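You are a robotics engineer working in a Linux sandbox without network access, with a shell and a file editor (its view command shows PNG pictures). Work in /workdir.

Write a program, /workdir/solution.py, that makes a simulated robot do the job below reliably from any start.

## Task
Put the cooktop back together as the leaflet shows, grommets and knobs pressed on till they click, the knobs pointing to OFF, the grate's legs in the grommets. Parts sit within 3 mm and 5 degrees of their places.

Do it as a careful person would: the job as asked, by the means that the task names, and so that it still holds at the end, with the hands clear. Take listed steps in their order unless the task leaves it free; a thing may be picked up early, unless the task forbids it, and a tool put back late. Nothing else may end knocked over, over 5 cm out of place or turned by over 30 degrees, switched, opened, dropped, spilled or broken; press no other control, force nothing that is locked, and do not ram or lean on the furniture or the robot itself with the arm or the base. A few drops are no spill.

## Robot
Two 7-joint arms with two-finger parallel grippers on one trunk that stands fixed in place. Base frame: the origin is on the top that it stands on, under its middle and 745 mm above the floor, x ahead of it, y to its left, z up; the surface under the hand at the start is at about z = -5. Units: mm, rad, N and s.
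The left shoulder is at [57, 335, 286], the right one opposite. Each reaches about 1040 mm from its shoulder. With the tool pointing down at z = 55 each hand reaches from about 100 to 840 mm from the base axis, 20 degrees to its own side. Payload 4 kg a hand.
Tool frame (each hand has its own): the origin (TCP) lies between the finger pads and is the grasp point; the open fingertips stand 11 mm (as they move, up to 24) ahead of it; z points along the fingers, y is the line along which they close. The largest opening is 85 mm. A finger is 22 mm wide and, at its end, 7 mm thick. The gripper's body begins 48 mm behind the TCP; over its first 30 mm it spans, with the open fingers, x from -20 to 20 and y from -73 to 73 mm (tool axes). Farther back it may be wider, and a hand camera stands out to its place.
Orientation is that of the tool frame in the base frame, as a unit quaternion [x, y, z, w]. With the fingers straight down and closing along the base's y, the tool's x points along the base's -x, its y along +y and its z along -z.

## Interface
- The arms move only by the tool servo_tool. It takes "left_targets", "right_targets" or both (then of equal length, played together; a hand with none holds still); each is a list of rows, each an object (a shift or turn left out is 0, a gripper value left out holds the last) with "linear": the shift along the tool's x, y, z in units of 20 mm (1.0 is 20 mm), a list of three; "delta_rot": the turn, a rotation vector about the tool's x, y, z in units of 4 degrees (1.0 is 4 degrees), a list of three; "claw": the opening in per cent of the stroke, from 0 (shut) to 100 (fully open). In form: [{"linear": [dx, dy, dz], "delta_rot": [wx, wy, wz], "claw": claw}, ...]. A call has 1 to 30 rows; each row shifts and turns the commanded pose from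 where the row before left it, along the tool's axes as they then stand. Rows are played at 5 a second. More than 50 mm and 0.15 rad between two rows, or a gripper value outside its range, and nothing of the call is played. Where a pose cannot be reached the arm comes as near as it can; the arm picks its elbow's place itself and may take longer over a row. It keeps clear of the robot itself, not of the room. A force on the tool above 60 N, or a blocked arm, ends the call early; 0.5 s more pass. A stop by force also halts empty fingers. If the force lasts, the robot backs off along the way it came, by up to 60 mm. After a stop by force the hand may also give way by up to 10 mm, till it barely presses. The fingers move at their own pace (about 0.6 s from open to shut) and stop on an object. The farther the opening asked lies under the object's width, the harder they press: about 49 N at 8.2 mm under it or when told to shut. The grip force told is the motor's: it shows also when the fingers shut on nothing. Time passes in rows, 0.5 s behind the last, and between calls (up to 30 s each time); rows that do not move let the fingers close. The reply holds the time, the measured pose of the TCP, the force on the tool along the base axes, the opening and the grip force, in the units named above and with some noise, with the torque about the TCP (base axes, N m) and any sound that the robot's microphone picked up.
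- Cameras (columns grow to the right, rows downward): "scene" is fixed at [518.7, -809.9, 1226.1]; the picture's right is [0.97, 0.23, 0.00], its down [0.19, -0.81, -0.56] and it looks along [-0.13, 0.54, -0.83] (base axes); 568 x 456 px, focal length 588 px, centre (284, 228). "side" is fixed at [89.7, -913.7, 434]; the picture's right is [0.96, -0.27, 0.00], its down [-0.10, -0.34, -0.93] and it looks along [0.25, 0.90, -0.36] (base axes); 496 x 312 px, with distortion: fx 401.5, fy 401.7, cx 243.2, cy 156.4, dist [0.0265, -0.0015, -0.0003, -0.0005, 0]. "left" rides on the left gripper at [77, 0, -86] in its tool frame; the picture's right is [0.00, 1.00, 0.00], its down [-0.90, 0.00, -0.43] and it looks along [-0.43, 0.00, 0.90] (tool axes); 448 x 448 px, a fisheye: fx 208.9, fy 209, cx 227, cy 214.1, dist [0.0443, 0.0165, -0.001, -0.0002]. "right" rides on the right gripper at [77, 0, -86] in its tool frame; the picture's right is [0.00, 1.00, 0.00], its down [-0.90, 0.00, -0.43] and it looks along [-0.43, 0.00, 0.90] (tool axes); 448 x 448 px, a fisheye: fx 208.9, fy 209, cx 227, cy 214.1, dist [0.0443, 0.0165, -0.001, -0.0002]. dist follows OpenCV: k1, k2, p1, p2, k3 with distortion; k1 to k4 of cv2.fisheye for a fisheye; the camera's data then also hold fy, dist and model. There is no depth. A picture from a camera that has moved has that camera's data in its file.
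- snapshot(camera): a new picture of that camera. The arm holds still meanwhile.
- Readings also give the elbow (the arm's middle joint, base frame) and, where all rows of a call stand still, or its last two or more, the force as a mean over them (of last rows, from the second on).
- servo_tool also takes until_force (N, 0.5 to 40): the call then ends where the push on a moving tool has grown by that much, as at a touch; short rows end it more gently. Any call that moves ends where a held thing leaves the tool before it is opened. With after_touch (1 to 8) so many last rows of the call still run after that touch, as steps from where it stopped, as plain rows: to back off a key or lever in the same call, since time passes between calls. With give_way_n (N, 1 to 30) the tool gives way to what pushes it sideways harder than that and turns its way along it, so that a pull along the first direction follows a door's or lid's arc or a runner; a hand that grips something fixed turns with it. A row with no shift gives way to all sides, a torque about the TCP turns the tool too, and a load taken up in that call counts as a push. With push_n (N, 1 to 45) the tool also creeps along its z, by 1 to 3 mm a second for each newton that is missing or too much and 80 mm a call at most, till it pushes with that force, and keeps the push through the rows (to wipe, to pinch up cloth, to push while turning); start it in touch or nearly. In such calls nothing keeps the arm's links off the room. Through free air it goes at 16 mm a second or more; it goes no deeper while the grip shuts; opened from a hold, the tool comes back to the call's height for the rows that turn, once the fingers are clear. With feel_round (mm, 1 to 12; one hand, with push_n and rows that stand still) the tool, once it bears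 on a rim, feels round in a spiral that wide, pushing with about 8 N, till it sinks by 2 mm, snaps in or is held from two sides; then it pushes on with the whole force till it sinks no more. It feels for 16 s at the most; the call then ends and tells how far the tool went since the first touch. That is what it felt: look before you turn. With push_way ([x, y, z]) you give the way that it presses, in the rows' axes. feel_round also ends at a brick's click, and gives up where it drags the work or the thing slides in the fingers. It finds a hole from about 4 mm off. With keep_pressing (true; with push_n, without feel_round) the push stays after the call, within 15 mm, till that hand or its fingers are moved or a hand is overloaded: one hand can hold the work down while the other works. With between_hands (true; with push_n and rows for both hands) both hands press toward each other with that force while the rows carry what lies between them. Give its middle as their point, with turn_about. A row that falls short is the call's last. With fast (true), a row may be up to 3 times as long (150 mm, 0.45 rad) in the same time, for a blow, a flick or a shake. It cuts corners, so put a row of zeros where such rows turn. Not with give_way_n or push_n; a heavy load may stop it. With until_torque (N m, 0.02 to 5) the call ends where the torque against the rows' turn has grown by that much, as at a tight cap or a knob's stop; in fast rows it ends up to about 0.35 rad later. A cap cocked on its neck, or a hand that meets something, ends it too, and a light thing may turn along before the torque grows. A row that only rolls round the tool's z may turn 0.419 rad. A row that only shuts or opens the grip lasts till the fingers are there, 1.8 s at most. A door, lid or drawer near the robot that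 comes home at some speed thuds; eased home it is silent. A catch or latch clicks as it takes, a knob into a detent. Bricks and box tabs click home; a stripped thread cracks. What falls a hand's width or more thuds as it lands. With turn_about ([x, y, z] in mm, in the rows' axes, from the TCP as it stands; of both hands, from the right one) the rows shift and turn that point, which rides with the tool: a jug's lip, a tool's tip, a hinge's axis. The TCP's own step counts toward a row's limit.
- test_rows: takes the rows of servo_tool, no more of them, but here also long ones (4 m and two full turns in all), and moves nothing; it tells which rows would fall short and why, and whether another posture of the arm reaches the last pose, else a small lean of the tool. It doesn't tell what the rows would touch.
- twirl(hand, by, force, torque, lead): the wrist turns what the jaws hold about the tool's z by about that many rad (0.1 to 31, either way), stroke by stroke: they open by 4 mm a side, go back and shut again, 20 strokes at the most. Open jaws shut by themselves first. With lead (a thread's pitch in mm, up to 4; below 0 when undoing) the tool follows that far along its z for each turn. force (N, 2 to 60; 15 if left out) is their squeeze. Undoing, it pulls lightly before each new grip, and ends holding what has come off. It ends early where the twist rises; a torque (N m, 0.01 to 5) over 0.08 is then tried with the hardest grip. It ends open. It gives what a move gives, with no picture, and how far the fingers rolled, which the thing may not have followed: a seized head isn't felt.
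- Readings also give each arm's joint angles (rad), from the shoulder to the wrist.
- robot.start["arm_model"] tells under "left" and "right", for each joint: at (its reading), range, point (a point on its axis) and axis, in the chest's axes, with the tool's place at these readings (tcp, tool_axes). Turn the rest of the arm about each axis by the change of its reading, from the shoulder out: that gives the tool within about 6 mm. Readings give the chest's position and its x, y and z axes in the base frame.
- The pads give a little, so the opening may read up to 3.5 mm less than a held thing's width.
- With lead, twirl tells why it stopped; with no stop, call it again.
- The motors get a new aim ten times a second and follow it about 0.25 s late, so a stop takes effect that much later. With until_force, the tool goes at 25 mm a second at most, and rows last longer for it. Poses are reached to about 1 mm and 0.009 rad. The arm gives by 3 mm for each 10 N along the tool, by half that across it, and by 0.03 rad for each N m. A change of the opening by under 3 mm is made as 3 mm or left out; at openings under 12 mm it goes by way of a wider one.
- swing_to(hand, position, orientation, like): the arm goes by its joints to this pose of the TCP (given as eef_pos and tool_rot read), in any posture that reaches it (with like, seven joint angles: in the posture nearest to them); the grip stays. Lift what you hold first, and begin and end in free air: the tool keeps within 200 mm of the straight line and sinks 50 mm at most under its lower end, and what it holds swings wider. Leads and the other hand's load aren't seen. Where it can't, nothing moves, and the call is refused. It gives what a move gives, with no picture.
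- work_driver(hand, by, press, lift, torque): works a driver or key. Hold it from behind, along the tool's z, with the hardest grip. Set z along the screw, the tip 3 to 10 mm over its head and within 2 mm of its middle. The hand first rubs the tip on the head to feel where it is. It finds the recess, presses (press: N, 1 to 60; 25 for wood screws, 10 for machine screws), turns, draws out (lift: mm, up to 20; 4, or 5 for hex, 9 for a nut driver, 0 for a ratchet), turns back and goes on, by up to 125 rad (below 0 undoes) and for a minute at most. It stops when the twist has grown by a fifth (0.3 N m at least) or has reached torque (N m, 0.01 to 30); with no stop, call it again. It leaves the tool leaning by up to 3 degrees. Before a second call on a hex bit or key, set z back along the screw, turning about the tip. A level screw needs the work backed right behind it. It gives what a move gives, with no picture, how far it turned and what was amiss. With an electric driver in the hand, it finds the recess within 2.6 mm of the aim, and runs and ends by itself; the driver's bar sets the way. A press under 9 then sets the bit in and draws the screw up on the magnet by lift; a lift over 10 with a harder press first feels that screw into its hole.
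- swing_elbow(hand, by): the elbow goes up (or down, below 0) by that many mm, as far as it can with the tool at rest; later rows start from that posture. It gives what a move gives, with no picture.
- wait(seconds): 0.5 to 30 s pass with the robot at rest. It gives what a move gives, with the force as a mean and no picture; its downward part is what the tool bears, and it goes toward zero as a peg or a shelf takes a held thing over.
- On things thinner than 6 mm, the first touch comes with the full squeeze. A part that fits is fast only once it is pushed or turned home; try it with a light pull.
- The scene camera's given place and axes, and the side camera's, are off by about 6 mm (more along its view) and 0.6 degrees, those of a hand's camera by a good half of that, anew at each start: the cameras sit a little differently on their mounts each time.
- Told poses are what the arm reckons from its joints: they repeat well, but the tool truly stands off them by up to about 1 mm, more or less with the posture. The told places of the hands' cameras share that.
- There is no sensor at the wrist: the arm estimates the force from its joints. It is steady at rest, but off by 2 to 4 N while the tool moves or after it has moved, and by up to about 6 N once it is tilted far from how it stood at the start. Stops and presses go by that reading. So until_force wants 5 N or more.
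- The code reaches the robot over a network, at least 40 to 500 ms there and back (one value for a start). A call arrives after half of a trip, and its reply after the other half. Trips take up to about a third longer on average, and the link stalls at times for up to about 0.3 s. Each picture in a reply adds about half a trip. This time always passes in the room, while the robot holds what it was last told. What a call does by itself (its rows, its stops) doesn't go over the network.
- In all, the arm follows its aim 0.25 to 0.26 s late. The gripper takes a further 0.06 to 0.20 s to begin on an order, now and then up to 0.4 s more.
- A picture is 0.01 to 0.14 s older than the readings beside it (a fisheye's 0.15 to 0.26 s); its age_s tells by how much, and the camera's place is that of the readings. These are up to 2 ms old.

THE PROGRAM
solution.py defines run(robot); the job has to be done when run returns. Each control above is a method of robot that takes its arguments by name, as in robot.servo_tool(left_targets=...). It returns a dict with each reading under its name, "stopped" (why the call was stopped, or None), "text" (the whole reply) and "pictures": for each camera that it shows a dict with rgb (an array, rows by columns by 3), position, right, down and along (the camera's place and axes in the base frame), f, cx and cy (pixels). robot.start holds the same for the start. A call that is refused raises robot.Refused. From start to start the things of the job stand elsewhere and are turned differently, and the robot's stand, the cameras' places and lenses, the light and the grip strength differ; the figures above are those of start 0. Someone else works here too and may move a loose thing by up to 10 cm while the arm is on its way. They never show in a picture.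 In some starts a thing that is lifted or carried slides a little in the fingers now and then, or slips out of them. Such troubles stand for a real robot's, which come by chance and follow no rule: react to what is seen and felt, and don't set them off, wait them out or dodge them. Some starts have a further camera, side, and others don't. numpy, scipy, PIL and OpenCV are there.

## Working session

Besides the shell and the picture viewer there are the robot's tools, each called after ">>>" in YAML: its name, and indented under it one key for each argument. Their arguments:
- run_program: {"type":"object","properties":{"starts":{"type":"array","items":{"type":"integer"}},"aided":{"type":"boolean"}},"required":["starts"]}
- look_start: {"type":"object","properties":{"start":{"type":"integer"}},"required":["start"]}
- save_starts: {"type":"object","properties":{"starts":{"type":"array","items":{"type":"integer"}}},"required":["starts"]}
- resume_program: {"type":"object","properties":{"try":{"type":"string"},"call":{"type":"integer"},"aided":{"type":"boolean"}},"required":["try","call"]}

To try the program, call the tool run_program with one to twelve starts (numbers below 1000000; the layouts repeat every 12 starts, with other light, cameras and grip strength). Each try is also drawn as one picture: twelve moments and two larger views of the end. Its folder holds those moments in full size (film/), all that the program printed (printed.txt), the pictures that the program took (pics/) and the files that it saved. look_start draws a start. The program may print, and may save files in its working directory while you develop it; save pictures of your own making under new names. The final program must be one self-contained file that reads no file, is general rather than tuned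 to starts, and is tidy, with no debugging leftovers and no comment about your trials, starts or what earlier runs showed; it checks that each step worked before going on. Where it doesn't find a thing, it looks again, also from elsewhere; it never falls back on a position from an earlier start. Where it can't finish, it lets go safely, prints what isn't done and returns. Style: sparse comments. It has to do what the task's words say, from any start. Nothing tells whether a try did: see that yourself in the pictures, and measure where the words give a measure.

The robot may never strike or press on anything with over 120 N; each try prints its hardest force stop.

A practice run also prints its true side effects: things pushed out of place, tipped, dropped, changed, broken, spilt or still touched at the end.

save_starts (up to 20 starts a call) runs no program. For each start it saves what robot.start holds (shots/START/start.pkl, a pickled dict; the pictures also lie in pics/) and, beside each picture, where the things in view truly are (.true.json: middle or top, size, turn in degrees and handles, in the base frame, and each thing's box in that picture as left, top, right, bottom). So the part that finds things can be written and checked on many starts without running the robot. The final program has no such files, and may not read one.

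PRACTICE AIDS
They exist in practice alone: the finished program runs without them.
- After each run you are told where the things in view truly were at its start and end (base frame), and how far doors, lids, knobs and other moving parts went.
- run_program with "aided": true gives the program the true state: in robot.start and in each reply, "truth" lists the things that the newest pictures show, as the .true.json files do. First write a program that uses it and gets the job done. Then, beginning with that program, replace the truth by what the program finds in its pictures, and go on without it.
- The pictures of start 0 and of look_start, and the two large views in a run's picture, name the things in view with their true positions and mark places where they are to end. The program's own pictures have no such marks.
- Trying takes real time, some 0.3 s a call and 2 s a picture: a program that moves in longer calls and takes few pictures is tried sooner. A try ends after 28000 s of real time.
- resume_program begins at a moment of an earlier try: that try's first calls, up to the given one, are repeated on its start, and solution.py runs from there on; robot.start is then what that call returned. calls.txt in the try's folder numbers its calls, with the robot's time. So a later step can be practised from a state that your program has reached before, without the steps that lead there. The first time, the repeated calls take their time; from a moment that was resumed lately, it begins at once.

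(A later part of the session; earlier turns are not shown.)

```bash
cd /workdir && cat src/c_vision.py src/d_finding.py
```

```text
# ---------------------------------------------------------------- pictures

def sample(image, pixels):
    pixels = np.atleast_2d(pixels).astype(np.float32)
    flat = pixels.ndim == 2
    values = cv2.remap(image, pixels[:, None] if flat else pixels, None, cv2.INTER_CUBIC,
                       borderMode=cv2.BORDER_REPLICATE)
    return values[:, 0] if flat else values


class View:
    """A picture of a hand camera. Its mount holds the camera's shift, turn and centre errors."""

    def __init__(self, picture, mount, robot_shape):
        self.picture, self.mount, self.robot_shape = picture, mount, robot_shape
        self.told = frame_from(picture['position'], picture['down'], picture['along'])
        self.rgb = picture['rgb'].astype(np.float32)
        light = self.rgb @ np.float32([0.45, 0.4, 0.15])
        light /= np.percentile(light[40:230, 70:380], 65) + 1
        soft = cv2.GaussianBlur(self.rgb, (0, 0), 0.7) + 12
        warmth = np.log(soft[..., 0] / soft[..., 2])
        # Each of these rises from a thing of that tone to its surroundings.
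        self.tones = {'dark': light, 'bright': -light, 'grey': 2 * warmth}
        self.tones['any'] = np.dstack([light, 1.2 * warmth])

    @property
    def eye(self):
        return apply(self.told, self.mount[:3])

    def project(self, points, mount=None):
        mount = self.mount if mount is None else mount
        camera, lens = self.told @ frame(mount[:3], mount[3:6]), self.picture
        local = (points - camera[:3, 3]) @ camera[:3, :3]
        off_axis = np.hypot(local[..., 0], local[..., 1]) + 1e-9
        angle = np.arctan2(off_axis, local[..., 2])
        scale = angle * np.polyval([*lens['dist'][::-1], 1], np.minimum(angle ** 2, 3)) / off_axis
        return (local[..., :2] * scale[..., None] * (lens['f'], lens['fy'])
                + (lens['cx'], lens['cy']) + mount[6:])

    def shows(self, points, screens=Solid()):
        pixels = self.project(points)
        seen = ((pixels > 4) & (pixels < np.subtract(self.rgb.shape[1::-1], 5))).all(1)
        seen &= unit(points - self.eye) @ self.told[:3, 2] > np.cos(1.02)
        seen[seen] = ~(self.robot_shape + screens).covers(self.eye, points[seen], in_front=True)
        return seen

    def find_edges(self, points, outward, tone, reach):
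        """The edge next to each outline point: its pixel, its normal and its strength."""
        pixels = self.project(points)
        tangents = self.project(points + 0.1 * np.cross(unit(points - self.eye), outward)) - pixels
        normals = unit(tangents[:, ::-1] * (1, -1))
        steps = np.arange(-reach - 1, reach + 1.01, 0.5)
        profiles = sample(self.tones[tone], pixels[:, None] + normals[:, None] * steps[:, None])
        slopes = cv2.GaussianBlur(np.gradient(profiles, 0.5, axis=1), (5, 1), 0.9)
        slopes = norm(slopes, axis=2) if tone == 'any' else slopes
        rows = np.arange(len(points))
        best = (slopes * np.exp(-0.5 * (steps / reach) ** 2))[:, 1:-1].argmax(1) + 1
        before, peak, after = (slopes[rows, best + i] for i in (-1, 0, 1))
        bend = np.minimum(before - 2 * peak + after, -1e-6)
        offsets = steps[best] + np.clip((before - after) / (4 * bend), -0.5, 0.5)
        return pixels + normals * offsets[:, None], normals, np.clip(peak / 0.04 - 0.75, 0, 1)


class Match:
    """The outline of a shape, paired with the edges near it in one view."""

    def __init__(self, view, shape, tone, pose, reach, clutter):
        eye = apply(inv(pose), view.eye)
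        points, outward = shape.outline(eye, np.clip(shape.halves.max() / 12, 1.5, 8))
        placed = apply(pose, points)
        seen = view.shows(placed) & ~clutter.covers(view.eye, placed)
        self.view, self.points, self.share = view, points[seen], seen.sum() / max(len(seen), 1)
        self.pixels, self.normals, self.strength = np.zeros((0, 2)), np.zeros((0, 2)), np.zeros(0)
        if seen.any():
            self.pixels, self.normals, self.strength = view.find_edges(
                placed[seen], outward[seen] @ pose[:3, :3].T, tone, reach)
            # Blur moves an edge toward its darker side.
            self.pixels += self.normals * {'dark': 0.4, 'bright': -0.4}.get(tone, 0)

    def errors(self, pose, mount=None):
        pixels = self.view.project(apply(pose, self.points), mount)
        return ((pixels - self.pixels) * self.normals).sum(1)


def robust_step(errors, spread, weights, scale, drift=0.0):
    """The change of parameters that cancels most errors; spread is each one's expected size."""
    now = errors(0 * spread)
    slopes = np.column_stack([(errors(step * 0.01) - now) * 100 for step in np.diag(spread)])
    change = np.zeros(len(spread))
    for width in (3 * scale, 1.5 * scale, scale, scale):
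        weighted = slopes.T * weights / (1 + ((now + slopes @ change) / width) ** 2) ** 2
        change = -np.linalg.solve(weighted @ slopes + 0.5 * np.eye(len(spread)),
                                  weighted @ now + 0.5 * drift / spread)
    return change * spread


@dataclass
class Fit:
    pose: np.ndarray
    score: float  # share of the visible outline that lies on an edge
    seen: float   # how many whole outlines were visible

    @property
    def trust(self):
        return self.score * min(1, self.seen)


FLAT = np.array([8, 8, 1e-3, 1e-6, 1e-6, 0.2])
LEVEL = np.array([8, 8, 3, 1e-6, 1e-6, 0.2])
FREE = np.array([5, 5, 4, 0.2, 0.2, 0.2])


def fit(layers, pose, views, freedom=FLAT, reaches=(6, 4, 2, 2), clutter=Solid(), pivot=None):
    """Moves layers of (shape, tone) until their outlines lie on the edges in the views."""
    def matched(reach):
        found = [Match(view, shape, tone, pose, reach, clutter)
                 for view in views for shape, tone in layers]
        return found, np.concatenate([m.strength for m in found])

    def moved(change):
        return pivot @ frame(change[:3], change[3:]) @ inv(pivot) @ pose

    def errors(change):
        trial = moved(change)
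        return np.concatenate([m.errors(trial) for m in matches])

    if pivot is None:
        pivot = frame(apply(pose, layers[0][0].poses[:, :3, 3].mean(0)))
    for reach in reaches:
        matches, strength = matched(reach)
        pose = moved(robust_step(errors, freedom, strength, reach / 2))
    matches, strength = matched(2)
    on_edge = strength * np.exp(-errors(np.zeros(6)) ** 2 / 1.5)
    return Fit(pose, on_edge.sum() / max(len(on_edge), 8),
               sum(m.share for m in matches[::len(layers)]))


def calibrate(views, hob):
    """Corrects the mount of the views' camera on the bare cooktop and returns the cooktop's pose."""
    def moved(change):
        return hob @ frame(change[8:11], change[11] * Z)

    def errors(change):
        return np.concatenate([m.errors(moved(change), mount + change[:8])
                               for m in matches]) + change[12]

    mount = views[0].mount
    spread = np.array([3, 3, 3, 0.006, 0.006, 0.006, 1.5, 1.5, 10, 10, 10, 0.1, 0.3])
    for reach in (10, 8, 5, 3, 2, 2):
        matches = [Match(view, OPENINGS, 'dark', hob, reach, Solid()) for view in views]
        strength = np.concatenate([m.strength for m in matches])
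        step = robust_step(errors, spread, strength, reach / 2.5, np.r_[mount, np.zeros(5)])
        mount += step[:8]
        hob = moved(step)
    return hob


# ---------------------------------------------------------------- finding things

def median_of_seen(stack):
    stack = np.sort(stack, axis=0)
    count = np.isfinite(stack).sum(0, keepdims=True)
    return sum(np.take_along_axis(stack, i, 0)[0] for i in ((count - 1) // 2, count // 2)) / 2


class Map:
    """The edges that the views agree on in a level plane, as complex gradients."""

    def __init__(self, views, middle, size, screens=Solid(), pitch=2.5):
        self.pitch, self.shape = pitch, [int(side / pitch / 6) * 6 for side in size]
        self.corner = np.array(middle) - np.r_[self.shape, 0] * pitch / 2
        points = self.corner + pitch * np.dstack([*np.indices(self.shape), np.zeros(self.shape)])
        coarse, stack = points[1::3, 1::3], []
        for view in views:
            seen = view.shows(coarse.reshape(-1, 3), screens).reshape(coarse.shape[:2])
            seen &= unit(view.eye - coarse)[..., 2] > 0.55
            if seen.any():
                seen = np.kron(seen, np.ones((3, 3), bool))
                tones = sample(np.dstack([view.tones['dark'], view.tones['grey']]),
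                               view.project(points))
                tones[..., 0] = 0.6 * np.log(np.maximum(tones[..., 0], 0) + 0.08)
                tones -= np.percentile(tones[seen], 65, axis=0)
                stack.append(np.where(seen[..., None], tones, np.nan))
        tones = median_of_seen(np.array(stack or [np.zeros((*self.shape, 2))]))
        slopes = [cv2.GaussianBlur(np.nan_to_num(np.gradient(tones, axis=i)), (0, 0), 1.0)
                  for i in (0, 1)]
        slopes = slopes[0] + 1j * slopes[1]
        slopes /= np.abs(slopes) + 0.05
        dark, grey = (np.fft.fft2(slopes[..., i]) for i in (0, 1))
        self.spectra = {'dark': dark, 'bright': -dark, 'grey': grey, 'warm': -grey}

    def search(self, layers, yaws, count=1, apart=12.0):
        """The poses in the plane at which layers of (shape, tone) match best."""
        outlines = [(*shape.outline(3000 * Z, 3), tone) for shape, tone in layers]
        best, best_yaw = np.zeros(self.shape), np.zeros(self.shape)
        for yaw in yaws:
            spectrum = 0
            for points, outward, tone in outlines:
                cells = np.round(apply(frame(turn=yaw * Z), points)[:, :2] / self.pitch).astype(int)
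                kernel = np.zeros(self.shape, complex)
                np.add.at(kernel, tuple((cells % self.shape).T),
                          outward @ (1, 1j, 0) * np.exp(1j * yaw) / len(points))
                spectrum = spectrum + self.spectra[tone] * np.fft.fft2(kernel).conj()
            score = np.fft.ifft2(spectrum).real / len(layers)
            best_yaw[score > best] = yaw
            best = np.maximum(best, score)
        poses = []
        while len(poses) < count and best.max() > 0.1:
            i, j = np.unravel_index(best.argmax(), best.shape)
            poses.append(frame(self.corner + self.pitch * np.array([i, j, 0]), best_yaw[i, j] * Z))
            cv2.circle(best, (int(j), int(i)), int(apart / self.pitch), 0, -1)
        return poses


def best_of(fits, least=0.0):
    return max((f for f in fits if f.score > least), key=lambda f: f.score, default=None)


def find_hob(views):
    plane = Map(views, (*WORK_MIDDLE, PLATE_HEIGHT - 5), WORK_SIZE, pitch=5)
    guesses = plane.search([(WELLS, 'dark'), (HOB_CASE, 'grey')], circle(72), count=3, apart=30)
    found = best_of((fit([(OPENINGS, 'dark')], guess, views, LEVEL, (8, 6, 4, 3))
                     for guess in guesses), 0.28)
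    if not found:
        return None

    def redness(pose):
        marks = apply(pose, (OFF_MARKS[:, None] + np.mgrid[-6:7:2, -6:7:2, :1].T.reshape(-1, 3))
                      .reshape(-1, 3))
        colours = [sample(v.rgb, v.project(marks))[v.shows(marks)] for v in views]
        return sum((c @ (1, -2, 1)).max(initial=0) for c in colours)

    return max((found.pose, found.pose @ frame(turn=PI * Z)), key=redness)


def nearest_views(views, place, screens, count=5):
    """The nearest views that show a place from different directions."""
    chosen = []
    for view in sorted(views, key=lambda v: norm(v.eye - place)):
        way = unit(view.eye - place)
        if (way[2] > 0.5 and len(chosen) < count
                and all(norm(way - unit(other.eye - place)) > 0.1 for other in chosen)
                and view.shows(place[None], screens)[0]):
            chosen.append(view)
    return chosen


def turned_to_pointer(pose, views):
    """Turns a knob's pose about its axis until the pointer lies on the white stripe."""
    stripes = np.array([[(x, y, 27) for y in range(6, 15, 2)] for x in (-4.5, 0, 4.5)])

    def contrast(trial):
        light = np.array([sample(v.tones['dark'], v.project(apply(trial, stripes))) for v in views])
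        return (light[:, 1] - np.maximum(light[:, 0], light[:, 2])).mean()

    return max((pose @ frame(turn=yaw * Z) for yaw in circle(90)), key=contrast)


class Scene:
    """Where everything stands."""

    def __init__(self, hob):
        self.hob = hob
        self.loose, self.mounted = [], []
        self.leaflet = self.block = self.off_table = Solid()
        self.furniture = NOT_YET_SEEN

    @property
    def level(self):
        return self.hob[2, 3] - PLATE_HEIGHT

    def parts(self, without=None):
        return union(part.solid for part in self.loose + self.mounted if part is not without)

    def things(self, without=None):
        return HOB.at(self.hob) + self.block + self.parts(without)

    def table(self):
        return TABLE.at(frame(self.level * Z))

    def screens(self, height):
        """What may hide a thing at that height."""
        return self.leaflet + (HOB_CASE.at(self.hob) if height < self.hob[2, 3] else Solid())

    def missing(self):
        return (Counter(kind for kind, _ in STEPS)
                - Counter(part.kind for part in self.loose + self.mounted))

    def find_furniture(self, views):
        def plane(screens, height=0, pitch=5):
            return Map(views, (*WORK_MIDDLE, self.level + height), WORK_SIZE,
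                       (case + screens).grown(4), pitch)

        case = HOB_CASE.at(self.hob)
        corners = plane(Solid()).search([(TABLE_CORNER, 'warm'), (TABLE_CORNER, 'bright')],
                                        np.arange(-16, 16, 0.5) * DEG)
        if not corners:
            raise Setback('the edges of the table were not seen')
        self.off_table = OFF_TABLE.at(corners[0])
        guesses = plane(self.off_table).search([(LEAFLET_FOOT, 'grey')],
                                               np.arange(-30, 30, 1.5) * DEG, 3, 30)
        leaflet = best_of((fit([(LEAFLET_SHEET, 'grey')], guess, views, FLAT, (10, 6, 4, 3), case)
                           for guess in guesses), 0.15)
        if not leaflet:
            raise Setback('the leaflet was not seen')
        self.leaflet = LEAFLET.at(leaflet.pose)
        self.furniture = self.leaflet.grown(4) + WALL_AND_COUNTER.at(corners[0]).grown(10)
        guesses = plane(self.off_table + self.leaflet, 13, 2.5).search(BLOCK_LOOKS, circle(72)[:36], 3)
        block = best_of((fit(BLOCK_LOOKS, raised(guess, -13), views, FLAT, (3, 2, 2))
                         for guess in guesses), 0.25)
        self.block = BLOCK.at(block.pose) if block else Solid()
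        note('furniture', corner=corners[0], leaflet=leaflet, block=block)  # dev

    def refit(self, part, views, freedom=FLAT, reaches=(5, 3, 2)):
        screens = self.screens(part.middle[2])
        if part.kind is not GRATE:
            views = nearest_views(views, part.middle, screens)
        if not views:
            return Fit(part.pose, 0, 0)
        clutter, pose, layers = screens + self.parts(part), part.pose, part.kind.looks(part.pose)
        if part.kind is KNOB and len(layers) > 1:
            pose = fit(layers[:1], pose, views, freedom, reaches, clutter).pose
            pose, reaches = turned_to_pointer(pose, views), (2, 2)
        found = fit(layers, pose, views, freedom, reaches, clutter)
        if part.kind.turns > 2:
            found.pose = found.pose @ frame(turn=-turn_of(inv(pose) @ found.pose) * Z)
        return found

    def settle(self, part, views):
        """Finds out how a part rests; an unusual way has to fit clearly better."""
        def tried(pose, freedom, handicap):
            part.pose = pose
            found = self.refit(part, views, freedom)
            supported = -3.5 < kind.shape.at(found.pose).lowest() - floor < 16
            return Fit(found.pose, found.trust * supported - handicap, found.seen)

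        kind, first = part.kind, part.pose
        floor = self.hob[2, 3] if part.middle[2] > self.hob[2, 3] else self.level
        place = np.r_[part.middle[:2], floor]
        fits = [tried(first, FLAT, 0.05 * (tilt_of(first) > 0.01 or abs(first[2, 3] - floor) > 2))]
        if kind is not GRATE and fits[0].score > 0.2:
            for tilt in kind.tilts:
                fits += [tried(kind.resting(place, yaw, tilt), FLAT, 0.05 * (tilt > 0))
                         for yaw in circle(8 if tilt % 180 else 1)]
        fits.append(tried(fits[0].pose, LEVEL, 0.06))
        for _ in range(2):
            fits.append(tried(best_of(fits, -1).pose, FREE, 0.12))
        best = best_of(fits, -1)
        part.pose = best.pose
        return best.score

    def forget_moved(self, views):
        """Drops the parts that are no longer where they were, and returns them."""
        fits = {part: self.refit(part, views) for part in self.loose}
        gone = [part for part, found in fits.items() if found.seen > 0.7 and found.score < 0.35]
        self.loose = [part for part in self.loose if part not in gone]
        return gone

    def find_parts(self, views, floor, middle=WORK_MIDDLE, size=WORK_SIZE):
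        """Looks for the missing parts on the table or on the plate."""
        planes, candidates = {}, []
        for kind, count in self.missing().items():
            height = BAR_HEIGHT if kind is GRATE else kind.height if kind.shiny else 12
            if height not in planes:
                planes[height] = Map(views, (*middle[:2], floor + height), size,
                                     self.screens(floor + 1).grown(2)
                                     + self.off_table.at(frame((floor + height - self.level) * Z)))
            yaws = circle(144)[:72] if kind is GRATE else [0]
            for guess in planes[height].search(kind.looks()[:1], yaws, count + 3, 1.2 * kind.radius):
                part = Part(kind, raised(guess, -height))
                candidates.append((self.settle(part, views), part))
        for score, part in sorted(candidates, key=lambda c: -c[0]):
            free = all(GRATE in (part.kind, other.kind) or norm(part.middle - other.middle)
                       > 0.7 * (part.kind.radius + other.kind.radius)
                       for other in self.loose + self.mounted)
            free = free and self.refit(part, views).trust > 0.5
            note('candidate', part=part, score=score, taken=score > 0.5 and free and part.kind in self.missing(), free=free)  # dev
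            if score > 0.5 and free and part.kind in self.missing():
                self.loose.append(part)
```

```bash
cd /workdir && cat src/e_arm.py src/f_mover.py; cat dev/off.py
```

```text
# ---------------------------------------------------------------- the arms

UPPER_ARM, FOREARM, WRIST_TO_TCP = 420.8, 314.3, 309.5
SWIVELS = np.array([0, -0.35, 0.35, -0.7, 0.7])
POSTURE_LOW = np.array([-2.4, -0.6, -1.0, 0.4, -2.0, -1.9, -2.85])
POSTURE_HIGH = np.array([2.4, 1.7, 1.0, 2.47, 2.0, 1.9, 2.85])
TRUNK = (drum(54, -10, 50) + drum(36, 50, 90) + box((-24, 0, 103), (176, 64, 40))
         + rod((0, 0, 110), (-165, 0, 730), 20))
WHOLE_HAND = drum(55, -360, -190) + box((25, 0, -83), (150, 150, 214))
STILL = {'linear': [0, 0, 0]}


def turns_about(axis, angles):
    angles = np.asarray(angles)
    matrices = Rotation.from_rotvec(angles.reshape(-1, 1) * axis).as_matrix()
    return matrices.reshape(angles.shape + (3, 3))


class Arm:
    """One arm: its readings, its kinematics and its elementary moves."""

    def __init__(self, robot, side):
        self.robot, self.side = robot, side
        self.sign = 1 if side == 'left' else -1
        # A posture is the joint angles with these signs, so that both arms share one model.
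        self.joint_signs = np.array([-self.sign, 1, self.sign, 1, self.sign, 1, self.sign])
        foot = robot.start['arm_model'][side]['point'][0]
        self.shoulder = np.add(robot.start['chest position'], (foot[0], foot[1], 0))
        self.mount = np.zeros(8)
        self.rest = np.array([0.5 * self.sign, -0.15, 0, 1.25, 0, 1.85, 0])
        self.sounds = ''
        self.read(robot.start)
        self.aim = self.pose

    def read(self, reply):
        self.pose = frame(reply[f'{self.side}_eef_pos'],
                          Rotation.from_quat(reply[f'{self.side}_tool_rot']).as_rotvec())
        self.posture = self.joint_signs * reply[f'{self.side}_joint angles']
        self.opening = reply[f'{self.side}_gripper_width']
        self.grip_force = reply[f'{self.side}_finger_force']
        self.force = np.array(reply[f'{self.side}_ft_force'])
        self.sounds += str(reply.get('heard') or '')
        self.stopped = reply.get('stopped')

    def chain(self, posture):
        """The elbow, the wrist and the tool's pose in a posture."""
        pose, joints = frame(self.shoulder), []
        lengths = (0, 0, 0, UPPER_ARM, 0, FOREARM, WRIST_TO_TCP)
        for i, (length, angle) in enumerate(zip(lengths, posture)):
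            pose = pose @ frame(length * Z, angle * (Y if i % 2 else Z))
            joints.append(pose[:3, 3])
        return joints[3], joints[5], pose @ frame(turn=PI * Z)

    def solve(self, poses, near):
        """The best posture for each tool pose and its cost, which is infinite out of reach."""
        poses = np.reshape(poses, (-1, 1, 4, 4))
        wrist = poses[..., :3, 3] - WRIST_TO_TCP * poses[..., :3, 2] - self.shoulder
        bend = np.arccos(np.clip(((wrist ** 2).sum(-1) - UPPER_ARM ** 2 - FOREARM ** 2)
                                 / (2 * UPPER_ARM * FOREARM), -1, 1))
        bend, swivel = np.broadcast_arrays(bend, SWIVELS)
        ahead, aside = FOREARM * np.sin(bend) * (np.cos(swivel), np.sin(swivel))
        out = np.sqrt(np.maximum((wrist[..., :2] ** 2).sum(-1) - aside ** 2, 0))
        heading = np.arctan2(wrist[..., 1], wrist[..., 0]) - np.arctan2(aside, out)
        lean = (np.arctan2(out, wrist[..., 2])
                - np.arctan2(ahead, UPPER_ARM + FOREARM * np.cos(bend)))
        forearm = (turns_about(Z, heading) @ turns_about(Y, lean)
                   @ turns_about(Z, swivel) @ turns_about(Y, bend))
        rest = forearm.swapaxes(-1, -2) @ poses[..., :3, :3] * (-1, -1, 1)
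        options = np.concatenate([np.stack(
            [heading, np.where(out > 0, lean, PI), swivel, bend,
             np.arctan2(s * rest[..., 1, 2], s * rest[..., 0, 2]),
             s * np.arccos(np.clip(rest[..., 2, 2], -1, 1)),
             np.arctan2(s * rest[..., 2, 1], -s * rest[..., 2, 0])], -1) for s in (1, -1)], 1)
        travel = np.abs(options - near)
        cost = 0.2 * travel.max(-1) + 0.05 * travel.sum(-1) + 0.3 * np.abs(options[..., 2])
        cost += np.sin(options[..., 4]) ** 2 * np.exp(-(options[..., 5] / 0.35) ** 2)
        cost += 2 * np.maximum(0.9 - options[..., 3], 0)
        cost[((options < POSTURE_LOW) | (options > POSTURE_HIGH)).any(-1)] = np.inf
        return options[np.arange(len(options)), cost.argmin(1)], cost.min(1)

    def column(self):
        foot = self.shoulder[:2]
        return (drum(48, 0, self.shoulder[2] + 45, foot) + box((*foot, -5), (112, 112, 10))
                + box((foot[0] - 45, foot[1], 50), (40, 56, 100)))

    def shape(self, posture, hand=WHOLE_HAND):
        elbow, wrist, tool = self.chain(posture)
        return self.column() + rod(self.shoulder, elbow, 50) + rod(elbow, wrist, 50) + hand.at(tool)

    def play(self, rows, **options):
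        self.read(self.robot.servo_tool(**{f'{self.side}_targets': rows}, **options))
        if self.stopped or 'push_n' in options or gap(self.aim, self.pose) > 3:
            self.aim = self.pose

    def slide(self, goal, step=20.0, **options):
        """Moves the tool in a straight line and tells whether it got there."""
        change = inv(self.aim) @ goal
        shift, turn = change[:3, 3], turn_of(change)
        count = int(np.clip(np.ceil(max(norm(shift) / step, norm(turn) / 0.08)), 1, 30))
        rows = [{'linear': (shift @ frame(turn=turn * i / count)[:3, :3] / count / 20).tolist(),
                 'delta_rot': np.round(turn / count / (4 * DEG), 6).tolist()} for i in range(count)]
        self.aim = goal
        self.play(rows, **options)
        return not self.stopped and gap(self.pose, goal) < 3

    def shift(self, by, step=20.0, **options):
        return self.slide(frame(by) @ self.aim, step, **options)

    def centre_on(self, goal, point, tolerance):
        """Takes out the sideways error of a point that rides with the tool."""
        for _ in range(5):
            error = (apply(goal, point) - apply(self.pose, point)) * (1, 1, 0)
            if np.abs(error).max() <= tolerance:
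                return
            self.shift(np.where(np.abs(error) > tolerance, error, 0))

    def push_down(self, force, rows=6, **options):
        self.play([STILL] * rows, push_n=force, push_way=(-self.pose[2, :3]).tolist(), **options)

    def set_opening(self, opening):
        self.play([{'claw': float(np.clip(100 * opening / FULL_OPENING, 0, 100))}])

    def swing(self, posture):
        goal = self.chain(posture)[2]
        try:
            self.read(self.robot.swing_to(
                hand=self.side, position=goal[:3, 3].tolist(),
                orientation=Rotation.from_matrix(goal[:3, :3]).as_quat().tolist(),
                like=(posture * self.joint_signs).tolist()))
        except self.robot.Refused as refusal:
            raise Setback(f'the {self.side} arm refused a swing: {refusal}') from None
        arrived = not self.stopped and gap(self.pose, goal) < 3
        self.aim = goal if arrived else self.pose
        return arrived


# ---------------------------------------------------------------- moving about

PATH_MARGIN = 18.0
NO_LOAD = np.zeros((0, 4))


def crowding(clearance, wanted):
    """The cost of coming that close to something."""
    return np.inf if clearance < 0.3 else 2.5 * np.exp(-3 * clearance / wanted)


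class Mover:
    """Moves one arm at a time through the scene, while the other one rests out of the way."""

    def __init__(self, robot):
        self.robot = robot
        self.arms = [Arm(robot, 'right'), Arm(robot, 'left')]
        self.scene = None
        self.failed = []

    def other(self, arm):
        return self.arms[arm is self.arms[0]]

    def rests(self, arm):
        return np.abs(arm.posture - arm.rest)[:6].max() < 0.2

    def view(self, arm, picture):
        other = self.other(arm)
        return View(picture, arm.mount, TRUNK + other.shape(other.posture)
                    + arm.shape(arm.posture, Solid()) + finger_shape(arm.opening).at(arm.pose))

    def look(self, arm):
        arm.read(self.robot.wait(seconds=0.5))
        return self.view(arm, self.robot.snapshot(camera=arm.side)['pictures'][arm.side])

    def surroundings(self, arm, other_posture=None):
        other = self.other(arm)
        return (self.scene.furniture + TRUNK + arm.column()
                + other.shape(other.rest if other_posture is None else other_posture))

    def reach(self, arm, poses):
        """Postures and costs for tool poses; those near a pose that failed cost more."""
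        postures, costs = arm.solve(poses, arm.posture)
        for failed_arm, posture in self.failed:
            if failed_arm is arm:
                costs += 1.5 * np.exp(-((postures - posture) ** 2).sum(1) / 0.3)
        return postures, costs

    def waypoints(self, arm, goal):
        nodes = [arm.posture, goal]
        base = min(arm.pose[2, 3], arm.chain(goal)[2][2, 3])
        for between in np.linspace(arm.posture, goal, 5):
            pose = arm.chain(between)[2]
            upright = pointing_down(pose[:3, 3], np.arctan2(-pose[0, 1], pose[1, 1]))
            poses = [frame((pull * (330 - pose[0, 3]), 0, height - pose[2, 3])) @ start
                     for start, pull in ((pose, 0), (pose, 0.4), (upright, 0.8))
                     for height in {max(base, h) for h in (95, 120, 150, 200, 270, 350, 450)}]
            postures, costs = arm.solve(poses, between)
            nodes += list(postures[np.isfinite(costs)])
        return nodes

    def route(self, arm, goal, load):
        """A short way between postures, as a list of postures."""
        def clearance(posture):
            elbow, wrist, tool = arm.chain(posture)
            balls = np.vstack([balls_at(tool, hand), as_balls(np.linspace(elbow, wrist, 6), 48)])
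            return obstacles.clearance(balls, 60), tool

        def is_free(a, b):
            length, share = np.abs(b - a) @ (800, 800, 500, 600, 350, 350, sweep) + 1, 0.0
            while share < 1:
                room, tool = clearance(a + share * (b - a))
                if room < min(PATH_MARGIN, *(c - 2 + 0.1 * gap(tool, t) for c, t in ends)):
                    return False
                share += max(room, 8) / length
            return True

        hand = np.vstack([hand_balls(arm.opening), load])
        sweep = norm(hand[:, :2], axis=1).max() + 30
        obstacles = (self.surroundings(arm, self.other(arm).posture)
                     + self.scene.things() + self.scene.table())
        nodes = self.waypoints(arm, goal)
        places = [arm.chain(node)[2][:3, 3] for node in nodes]
        ends = [clearance(node) for node in nodes[:2]]
        queue, reached = [(0.0, 0.0, (0,))], set()
        while queue:
            _, cost, way = heapq.heappop(queue)
            last = way[-1]
            if last in reached or (last and not is_free(nodes[way[-2]], nodes[last])):
                continue
            if last == 1:
                return [nodes[i] for i in way]
            reached.add(last)
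            for i in set(range(len(nodes))) - reached:
                step, left = (np.abs(nodes[i] - nodes[k]).max() + norm(places[i] - places[k]) / 150
                              + abs(places[i][2] - places[k][2]) / 100 for k in (last, 1))
                heapq.heappush(queue, (cost + step + left + 0.2, cost + step + 0.2, way + (i,)))
        raise Setback(f'the {arm.side} arm found no free way')

    def travel(self, arm, goal, load=NO_LOAD):
        try:
            way = self.route(arm, goal, load)
            for a, b in zip(way, way[1:]):
                for posture in np.linspace(a, b, 2 + int(np.abs(b - a)[:6].max() / 0.9))[1:]:
                    if not arm.swing(posture):
                        raise Setback(f'the {arm.side} arm stopped on its way: {arm.stopped}')
        except Setback:
            self.failed.append((arm, goal))
            raise

    def park(self, arm):
        if not self.rests(arm):
            self.travel(arm, np.r_[arm.rest[:6], np.clip(arm.posture[6], -2.8, 2.8)])

    def go(self, arm, pose, load=NO_LOAD):
        self.park(self.other(arm))
        postures, costs = self.reach(arm, pose)
        if not np.isfinite(costs[0]):
            raise Setback(f'a pose is out of reach of the {arm.side} arm')
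        self.travel(arm, postures[0], load)

    def look_from(self, arm, eye, target, yaws=circle(24)):
        """A list with one view of the target, which is empty if the camera cannot get there."""
        obstacles = self.surroundings(arm) + self.scene.things()
        for lift in (0, 70, 140):
            place = np.add(eye, lift * Z)
            poses = np.array([pointing_down(place, yaw, lean * DEG) @ frame(-CAMERA)
                              for yaw in yaws for lean in (-24, -12, 0, 12, 24)])
            sight = unit(target - place) @ poses[:, :3, :3]
            costs = self.reach(arm, poses)[1] + sight[:, :2] ** 2 @ (8, 1)
            costs += [crowding(obstacles.clearance(balls_at(pose, hand_balls(arm.opening)), 60)
                               - PATH_MARGIN, 20) for pose in poses]
            if np.isfinite(costs.min()):
                try:
                    self.go(arm, poses[costs.argmin()])
                    return [self.look(arm)]
                except Setback as setback:
                    print(f'Looking from elsewhere: {setback}')
        return []


# offline helpers
import sys,glob,pickle,time
sys.path.insert(0,'/workdir/dev')
from cam import grid,gam
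import layouts
src=''.join(open(f).read() for f in sorted(glob.glob('/workdir/src/*.py')))
open('/tmp/all.py','w').write(src)
exec(compile(src,'/tmp/all.py','exec'))
np.set_printoptions(precision=2,suppress=True,linewidth=170)
class Fake:
    def __init__(s,start): s.start=start
def rec(folder):
    start,log=pickle.load(open(f'/workdir/runs/{folder}/rec.pkl','rb'))
    arms={s:Arm(Fake(start),s) for s in('left','right')}
    def mk(side,pic,rd):
        for a in arms.values(): a.read(rd)
        a=arms[side];o=arms['left' if side=='right' else 'right']
        v=View(pic,a.mount,TRUNK+a.shape(a.posture,Solid())+o.shape(o.posture)+finger_shape(a.opening).at(a.pose)); v.side=side; v.tool=a.pose; v.n=rd.get("n",0); v.opening=a.opening
        return v
    first=[mk(s,start['pictures'][s],start) for s in arms]
    views=[mk(c,p,r) for c,p,r,t in log]
    for v,l in zip(views,log): v.truth=l[3]
    return arms,first,views
def note(*a,**k): pass
NAMES={'grate grommet':GROMMET,'drip ring':RING,'large burner crown':LARGE_CROWN,'small burner crown':SMALL_CROWN,'large burner cap':LARGE_CAP,'small burner cap':SMALL_CAP,'gas knob':KNOB,'pan grate':GRATE}
def calibrated(folder):
    arms,first,views=rec(folder); hob=find_hob(first); H=[]
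    for a in arms.values():
        H.append(calibrate([v for v in first+views if v.n<=70 and v.side==a.side and norm(v.eye[:2]-hob[:2,3])<330],hob))
    return arms,{v.n:v for v in views},H[0]
def crop(v,c,size,layers=(),pose=None,px=330,g=.6):
    d=unit(np.array(c,float)-v.eye);u=unit(np.cross(v.told[:3,1],d));w=np.cross(d,u)
    a=(np.arange(px)+.5)/px*size-size/2
    im=gam(np.clip(sample(v.rgb,v.project(c+a[None,:,None]*u+a[:,None,None]*w)),0,255),g).copy()
    for sh,tone in layers:
        P=apply(pose,sh.outline(apply(inv(pose),v.eye),size/40)[0]);ok=v.shows(P)
        R=P-v.eye;R=R/(R@d)[:,None]*norm(c-v.eye)
        for r,o in zip(R,ok): cv2.circle(im,(int((r@u/size+.5)*px),int((r@w/size+.5)*px)),1,(0,255,0) if o else (255,0,0),-1)
    return im
```

```bash
cd /workdir && grep -v candidate runs/013_start2/log.txt | cut -c1-210 | head -70
```

```text
  42    53 furniture [ 735. -500.] (array([514.4, 111.4]), '0.38') (array([422.5, 348.8]), '0.57')
  68   111 furniture [ 740. -495.] (array([515.3, 113.2]), '0.51') (array([420.7, 354.5]), '0.87')
  68   111 explored [ 3.1 -3.2  0.8 -1.   2.1 -1.9 -0.3 -0.3] [ 3.9  2.6 -3.8 -2.6 -0.2  4.2 -0.6 -0. ] [284.6  86.2  -4.7] []
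  68   111 ===== grommet [389.  295.2   4.3] left yaw -60 lean 0 -> yaw -103 lean 0 open 34 cost 0.5
  72   146 confirm fit 0.94/1.00 [0.1 0.6 0. ] [0. 0. 0.] true[-0.1 -0.8 -0.3] tilt 0/0
  75   149 confirm fit 0.96/1.00 [ 0.1 -0.1  0. ] [ 0. -0.  0.] true[-0.2 -0.6 -0.3] tilt 0/0
  81   156 gripped w 13.6 g 11.7 F[-2.2  2.6  0.6]   true[-0.9 -0.2  0.3] tilt 0/0
  85   160 held w 14.5 g 5.7 F[-0.4  1.4  0.1]   fit 0.90/0.33 [-0.9  0.1  0. ] [-0. -0. -0.] true[-0.5 -0.7 -0.2] tilt 0/0
  89   164 held w 14.5 g 5.6 F[-0.7  2.9  1.9]   fit 0.87/0.35 [-1.  0.  0.] [ 0. -0. -0.] true[-1.2 -0.6  0.5] tilt 0/0
  89   164 hob 0.98/0.76 [0.09, 0.14, -0.45] 0.14
  96   171 touch w 16.5 g 15.0 F[-2.2  1.6  1.8]  stopped in row 6 (left hand):  h 6.8 true[-0.6 -0.4 -0.4] tilt 0/0
  97   175   >> servo_tool None stopped in row 6 (left hand): it sank and bears again, or is held from two sides; the commanded pose is now the measured one
  97   175 felt w 16.5 g 14.3 F[-2.   1.9  2.9]  stopped in row 6 (left hand):  h 1.7 true[-1.1 -0.4 -0.5] tilt 0/0
 103   185   >> servo_tool snap None
 103   185 pressed w 0.0 g 35.6 F[-8.7  4.  26.7] snap  h 0.6 true[-0.6  0.4  0.2] tilt 0/0
 107   189 mounted w 0.0 g 34.6 F[-3.5  1.5  1. ] snap  fit 0.96/1.00 [ 0.2 -0.  -0. ] [-0.   0.   0.8] true[-0.6  0.4  0.2] tilt 0/0
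 107   189 ===== grommet [507.6 411.4   4.3] left yaw -60 lean 0 -> yaw -178 lean -0 open 34 cost 0.6
 112   196 confirm fit 0.94/1.00 [0.2 0.3 0. ] [ 0. -0.  0.] true[-0.7 -0.7 -0.3] tilt 0/0
 115   199 confirm fit 0.96/1.00 [0.1 0.1 0. ] [ 0.  0. -0.] true[-0.8 -0.8 -0.3] tilt 0/0
 118   203 gripped w 14.8 g 10.3 F[-1.3  2.5  1.5] snap  true[-0.2 -0.8  0.3] tilt 0/0
 119   205   >> servo_tool None stopped in row 3 (left hand): the held thing left the tool; the commanded pose is now the measured one
 133   220 !! Trying the grommet again: it slipped out of the fingers
 133   220 ===== grommet [505.1 455.8   4.3] left yaw -75 lean 0 -> yaw -178 lean -0 open 34 cost 0.6
 137   225 confirm fit 0.93/1.00 [0.4 0.5 0. ] [ 0. -0. -0.] true[-0.5 -0.2 -0.3] tilt 0/0
 140   228 confirm fit 0.96/1.00 [-0.  -0.2  0. ] [ 0. -0. -0.] true[-0.5  0.  -0.3] tilt 0/0
 143   232 gripped w 14.5 g 5.5 F[-1.7  1.5  3.2] snap  true[-0.1  0.3  0.6] tilt 0/0
 147   236 held w 14.5 g 5.5 F[-4.7  2.9 -0.5] snap  fit 0.84/0.37 [0.2 0.1 0.1] [-0. -0.  0.] true[-0.4 -0.2  0.3] tilt 0/0
 152   244 held w 14.5 g 5.7 F[-1.5  0.8  3.5] snap  fit 0.84/0.37 [0.2 0.1 0.1] [-0. -0.  0.] true[0.2 0.  0.8] tilt 1/0
 152   244 hob 0.98/0.48 [0.04, 0.16, 0.25] 0.05
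 154   248 touch w 16.8 g 14.1 F[-2.   2.1  4.5]  stopped in row 10 (left hand): h 2.0 true[-0.7 -0.7  0.1] tilt 0/0
 160   258   >> servo_tool snap None
 160   258 pressed w 0.0 g 36.0 F[-2.3  6.3 23.6] snap  h 0.5 true[ 0.2  0.4 -0.1] tilt 0/0
 164   262 mounted w 0.0 g 34.6 F[-1.9  2.8  0.5] snap  fit 0.92/1.00 [ 0.   0.2 -0. ] [-0.   0.   1.2] true[ 0.2  0.4 -0.1] tilt 0/0
 164   262 ===== grommet [141.5 249.4   4.3] right yaw 180 lean -15 -> yaw 167 lean -15 open 34 cost 2.2
 172   278 confirm fit 0.98/1.00 [ 0.1 -0.3  0. ] [ 0. -0. -0.] true[-0.6 -0.1 -0.3] tilt 0/0
 175   281 confirm fit 0.95/1.00 [-0.3 -0.   0. ] [0. 0. 0.] true[-0.3 -0.  -0.3] tilt 0/0
 178   286 gripped w 15.1 g 6.2 F[ 0.8  0.3 -0.5]   true[-0.2 -0.3  0.6] tilt 0/0
 182   290 held w 15.1 g 5.8 F[-0.9  0.7 -5.2]   fit 0.82/0.41 [-0.5 -0.1  0.1] [ 0. -0. -0.] true[ 0.1 -0.3  0.7] tilt 0/0
 186   294 held w 15.1 g 6.2 F[-1.7  1.9 -0.6]   fit 0.80/0.41 [-0.8 -0.2  0. ] [ 0. -0. -0.] true[-0.  -0.2  0.2] tilt 0/0
 186   294 hob 0.91/0.39 [0.34, -0.35, 0.99] -0.18
 188   298 touch w 17.7 g 18.3 F[-1.9 -0.5  3.7]   h 0.7 true[-0.  -0.4  0.8] tilt 0/0
 194   310   >> servo_tool snap None
 194   310 pressed w 0.0 g 35.8 F[-5.6 -7.7 23.1] snap  h -0.8 true[-0.1  0.4 -1. ] tilt 0/0
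 198   314 mounted w 0.0 g 36.7 F[ 0.7 -0.2 -1.8] snap  fit 0.83/1.00 [-0.5 -0.1 -0. ] [0.  0.  1.6] true[-0.1  0.4 -1. ] tilt 0/0
 198   314 ===== grommet [492.  420.5   4. ] left yaw -176 lean 32 -> yaw -133 lean -60 open 34 cost 5.8
 206   330 confirm fit 0.87/1.00 [ 0.1 -0.1  0. ] [-0.  -0.   0.6] true[-0.  -0.3  0. ] tilt 94/92
 219   346 !! Trying the grommet again: a grommet had been moved
 219   346 ===== grommet [565.6 392.3   5.2] left yaw 154 lean 62 -> yaw -178 lean -30 open 34 cost 2.9
 225   358 confirm fit 0.94/1.00 [-0.4 -0.   0. ] [-0.   0.   0.5] true[-0.2 -0.3 -1.2] tilt 90/92
 228   360 confirm fit 0.92/1.00 [-0.4  0.2  0. ] [-0.   0.   0.2] true[ 0.2 -0.5 -1.2] tilt 90/92
 231   366   >> servo_tool None stopped in row 1 (left hand): the held thing left the tool; the commanded pose is now the measured one
 231   366 gripped w 15.7 g 7.8 F[-2.7  6.1  0.7] snap stopped in row 1 (left hand):  true[ 0.6 -0.9  3.3] tilt 90/92
 235   370 held w 15.1 g 5.2 F[-3.2  5.3  3. ] snap  fit 0.57/0.45 [ 1.5 -0.2  0. ] [ 0.  0. -0.] true[-0.3 -0.9  3.1] tilt 91/92
 241   382 held w 15.1 g 4.7 F[-0.8  3.6  2.6] snap  fit 0.53/0.45 [ 1.9 -0.3  0. ] [ 0.  0. -0.] true[-0.3 -1.6  3.8] tilt 9/0
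 241   382 hob 0.90/0.40 [-0.2, -0.64, -1.19] 0.05
 243   385 touch w 17.1 g 16.0 F[0.3 3.  4.1]  stopped in row 3 (left hand):  h 10.7 true[-0.2 -1.6  4.2] tilt 8/0
 244   390   >> servo_tool None stopped in row 6 (left hand): it sank and bears again, or is held from two sides; the commanded pose is now the measured one
 244   390 felt w 16.8 g 14.8 F[-3.3  4.2  5.1]  stopped in row 6 (left hand):  h 3.4 true[-1.  -0.6  2. ] tilt 3/0
 249   397 !! Trying the grommet again: a pose is out of reach of the left arm
 249   397 !! Trying the grommet again: the hands cannot get at it
 249   397 !! Trying the grommet again: the hands cannot get at it
 249   397 ===== drip ring [ 299.3 -299.5    5.3] left yaw 165 lean 0 -> yaw 167 lean -0 open 18.5 cost 0.6
 254   404 confirm fit 0.88/0.90 [ 0.9  0.4 -0. ] [ 0. -0. -0.] true[-0.2  0.1 -0.3] tilt 0/0
 257   406 confirm fit 0.81/0.78 [-0.2 -0.2  0. ] [-0. -0.  0.] true[-0.   0.3 -0.3] tilt 0/0
 260   411 gripped w 3.5 g 41.9 F[-3.9  1.   3.2]   true[0.2 0.2 0.6] tilt 0/0
 264   415 held w 3.5 g 41.7 F[0.8 2.1 0.1]   fit 0.89/0.57 [0.4 0.2 0.1] [-0.   0.4 -0.2] true[-0.4  1.1  1. ] tilt 0/0
 268   420 held w 3.5 g 42.0 F[-3.   1.1  1.8]   fit 0.47/0.56 [ 0.6 -1.   0.6] [-1.3  0.1 -0.2] true[-0.1  0.4  0.4] tilt 1/0
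 268   420 hob 0.97/0.26 [0.34, 0.51, 0.35] 0.02
 275   430 touch w 3.5 g 41.4 F[-1.   0.5  3. ]  stopped in row 19 (left hand): h 0.7 true[-0.9  0.6  0.4] tilt 0/0
 280   434 mounted w 11.9 g 0.0 F[-2.3  1.8  2.1]   fit 0.59/0.90 [-0.5  0.2 -0. ] [0.  0.  0.1] true[-1.5 -0.1  0.3] tilt 0/0
```

```bash
cd /workdir && for s in 0 1 3 4 6 7 8; do echo "--- $s"; grep -E '!!|>>' runs/013_start$s/log.txt | grep -v snap | cut -c1-230; done
```

```text
--- 0
 108   193   >> servo_tool None stopped in row 2 (left hand): the held thing left the tool; the commanded pose is now the measured one
 168   308 !! Trying the grommet again: the right arm refused a swing: it found no way there; nothing moved
 170   310 !! Trying the grommet again: the right arm refused a swing: it found no way there; nothing moved
 175   316 !! Trying the grommet again: the right arm refused a swing: it found no way there; nothing moved
 336   545   >> swing_to None stopped (left hand): the held thing left the tool; the commanded pose is now the measured one
 347   561 !! Trying the large cap again: the left arm stopped on its way: stopped (left hand): the held thing left the tool; the commanded pose is now the measured one
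--- 1
  80   164   >> servo_tool None stopped in row 2 (left hand): the held thing left the tool; the commanded pose is now the measured one
 111   223   >> servo_tool None stopped in row 1 (left hand): the held thing left the tool; the commanded pose is now the measured one
 155   291   >> servo_tool None stopped in row 6 (left hand): it sank and bears again, or is held from two sides; the commanded pose is now the measured one
 353   568 !! Trying the small cap again: the fingers did not close on it
 366   581 !! Trying the small cap again: a small cap had been moved
 469   743   >> servo_tool None stopped in row 6 (left hand): it sank and bears again, or is held from two sides; the commanded pose is now the measured one
--- 3
 400   600   >> servo_tool None stopped in row 6 (left hand): the held thing left the tool; the commanded pose is now the measured one
 413   613 !! Trying the knob again: it slipped out of the fingers
 461   680   >> servo_tool None stopped in row 5 (right hand): the held thing left the tool; the commanded pose is now the measured one
 474   698 !! Trying the knob again: it slipped out of the fingers
--- 4
 153   265   >> servo_tool None stopped in row 6 (left hand): it sank and bears again, or is held from two sides; the commanded pose is now the measured one
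 175   296   >> servo_tool None stopped in row 2 (left hand): the held thing left the tool; the commanded pose is now the measured one
 190   324   >> servo_tool None stopped in row 6 (left hand): it sank and bears again, or is held from two sides; the commanded pose is now the measured one
--- 6
  85   188 !! Trying the grommet again: a grommet had been moved
 115   237   >> servo_tool None stopped in row 6 (left hand): it sank and bears again, or is held from two sides; the commanded pose is now the measured one
 120   244 !! Trying the grommet again: a pose is out of reach of the left arm
 120   244 !! Trying the grommet again: the hands cannot get at it
 120   244 !! Trying the grommet again: the hands cannot get at it
 167   330   >> servo_tool None stopped in row 1 (left hand): the held thing left the tool; the commanded pose is now the measured one
 192   368 !! Trying the grommet again: the hands cannot get at it
 192   368 !! Trying the grommet again: the hands cannot get at it
 192   368 !! Trying the grommet again: the hands cannot get at it
 192   368 !! Trying the grommet again: the hands cannot get at it
 377   658   >> servo_tool None stopped in row 5 (left hand): the held thing left the tool; the commanded pose is now the measured one
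 390   675 !! Trying the grate again: it slipped out of the fingers
--- 7
  78   168   >> servo_tool None stopped in row 3 (left hand): the held thing left the tool; the commanded pose is now the measured one
  87   185   >> servo_tool None stopped in row 6 (left hand): it sank and bears again, or is held from two sides; the commanded pose is now the measured one
 107   214   >> servo_tool None stopped in row 1 (left hand): the held thing left the tool; the commanded pose is now the measured one
 108   215   >> servo_tool None stopped in row 3 (left hand): the held thing left the tool; the commanded pose is now the measured one
 123   232 !! Trying the grommet again: it slipped out of the fingers
 169   296   >> servo_tool None stopped in row 1 (left hand): the held thing left the tool; the commanded pose is now the measured one
 184   314 !! Trying the grommet again: it slipped out of the fingers
 228   378   >> servo_tool None stopped in row 1 (left hand): the held thing left the tool; the commanded pose is now the measured one
 264   429 !! Trying the drip ring again: a drip ring had been moved
--- 8
 124   242   >> servo_tool None stopped in row 6 (left hand): it sank and bears again, or is held from two sides; the commanded pose is now the measured one
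 155   289   >> servo_tool None stopped in row 6 (left hand): it sank and bears again, or is held from two sides; the commanded pose is now the measured one
 178   329   >> servo_tool None stopped in row 1 (right hand): the held thing left the tool; the commanded pose is now the measured one
 452   731   >> swing_to None stopped (left hand): the held thing left the tool; the commanded pose is now the measured one
 463   745 !! Trying the knob again: the left arm stopped on its way: stopped (left hand): the held thing left the tool; the commanded pose is now the measured one
```

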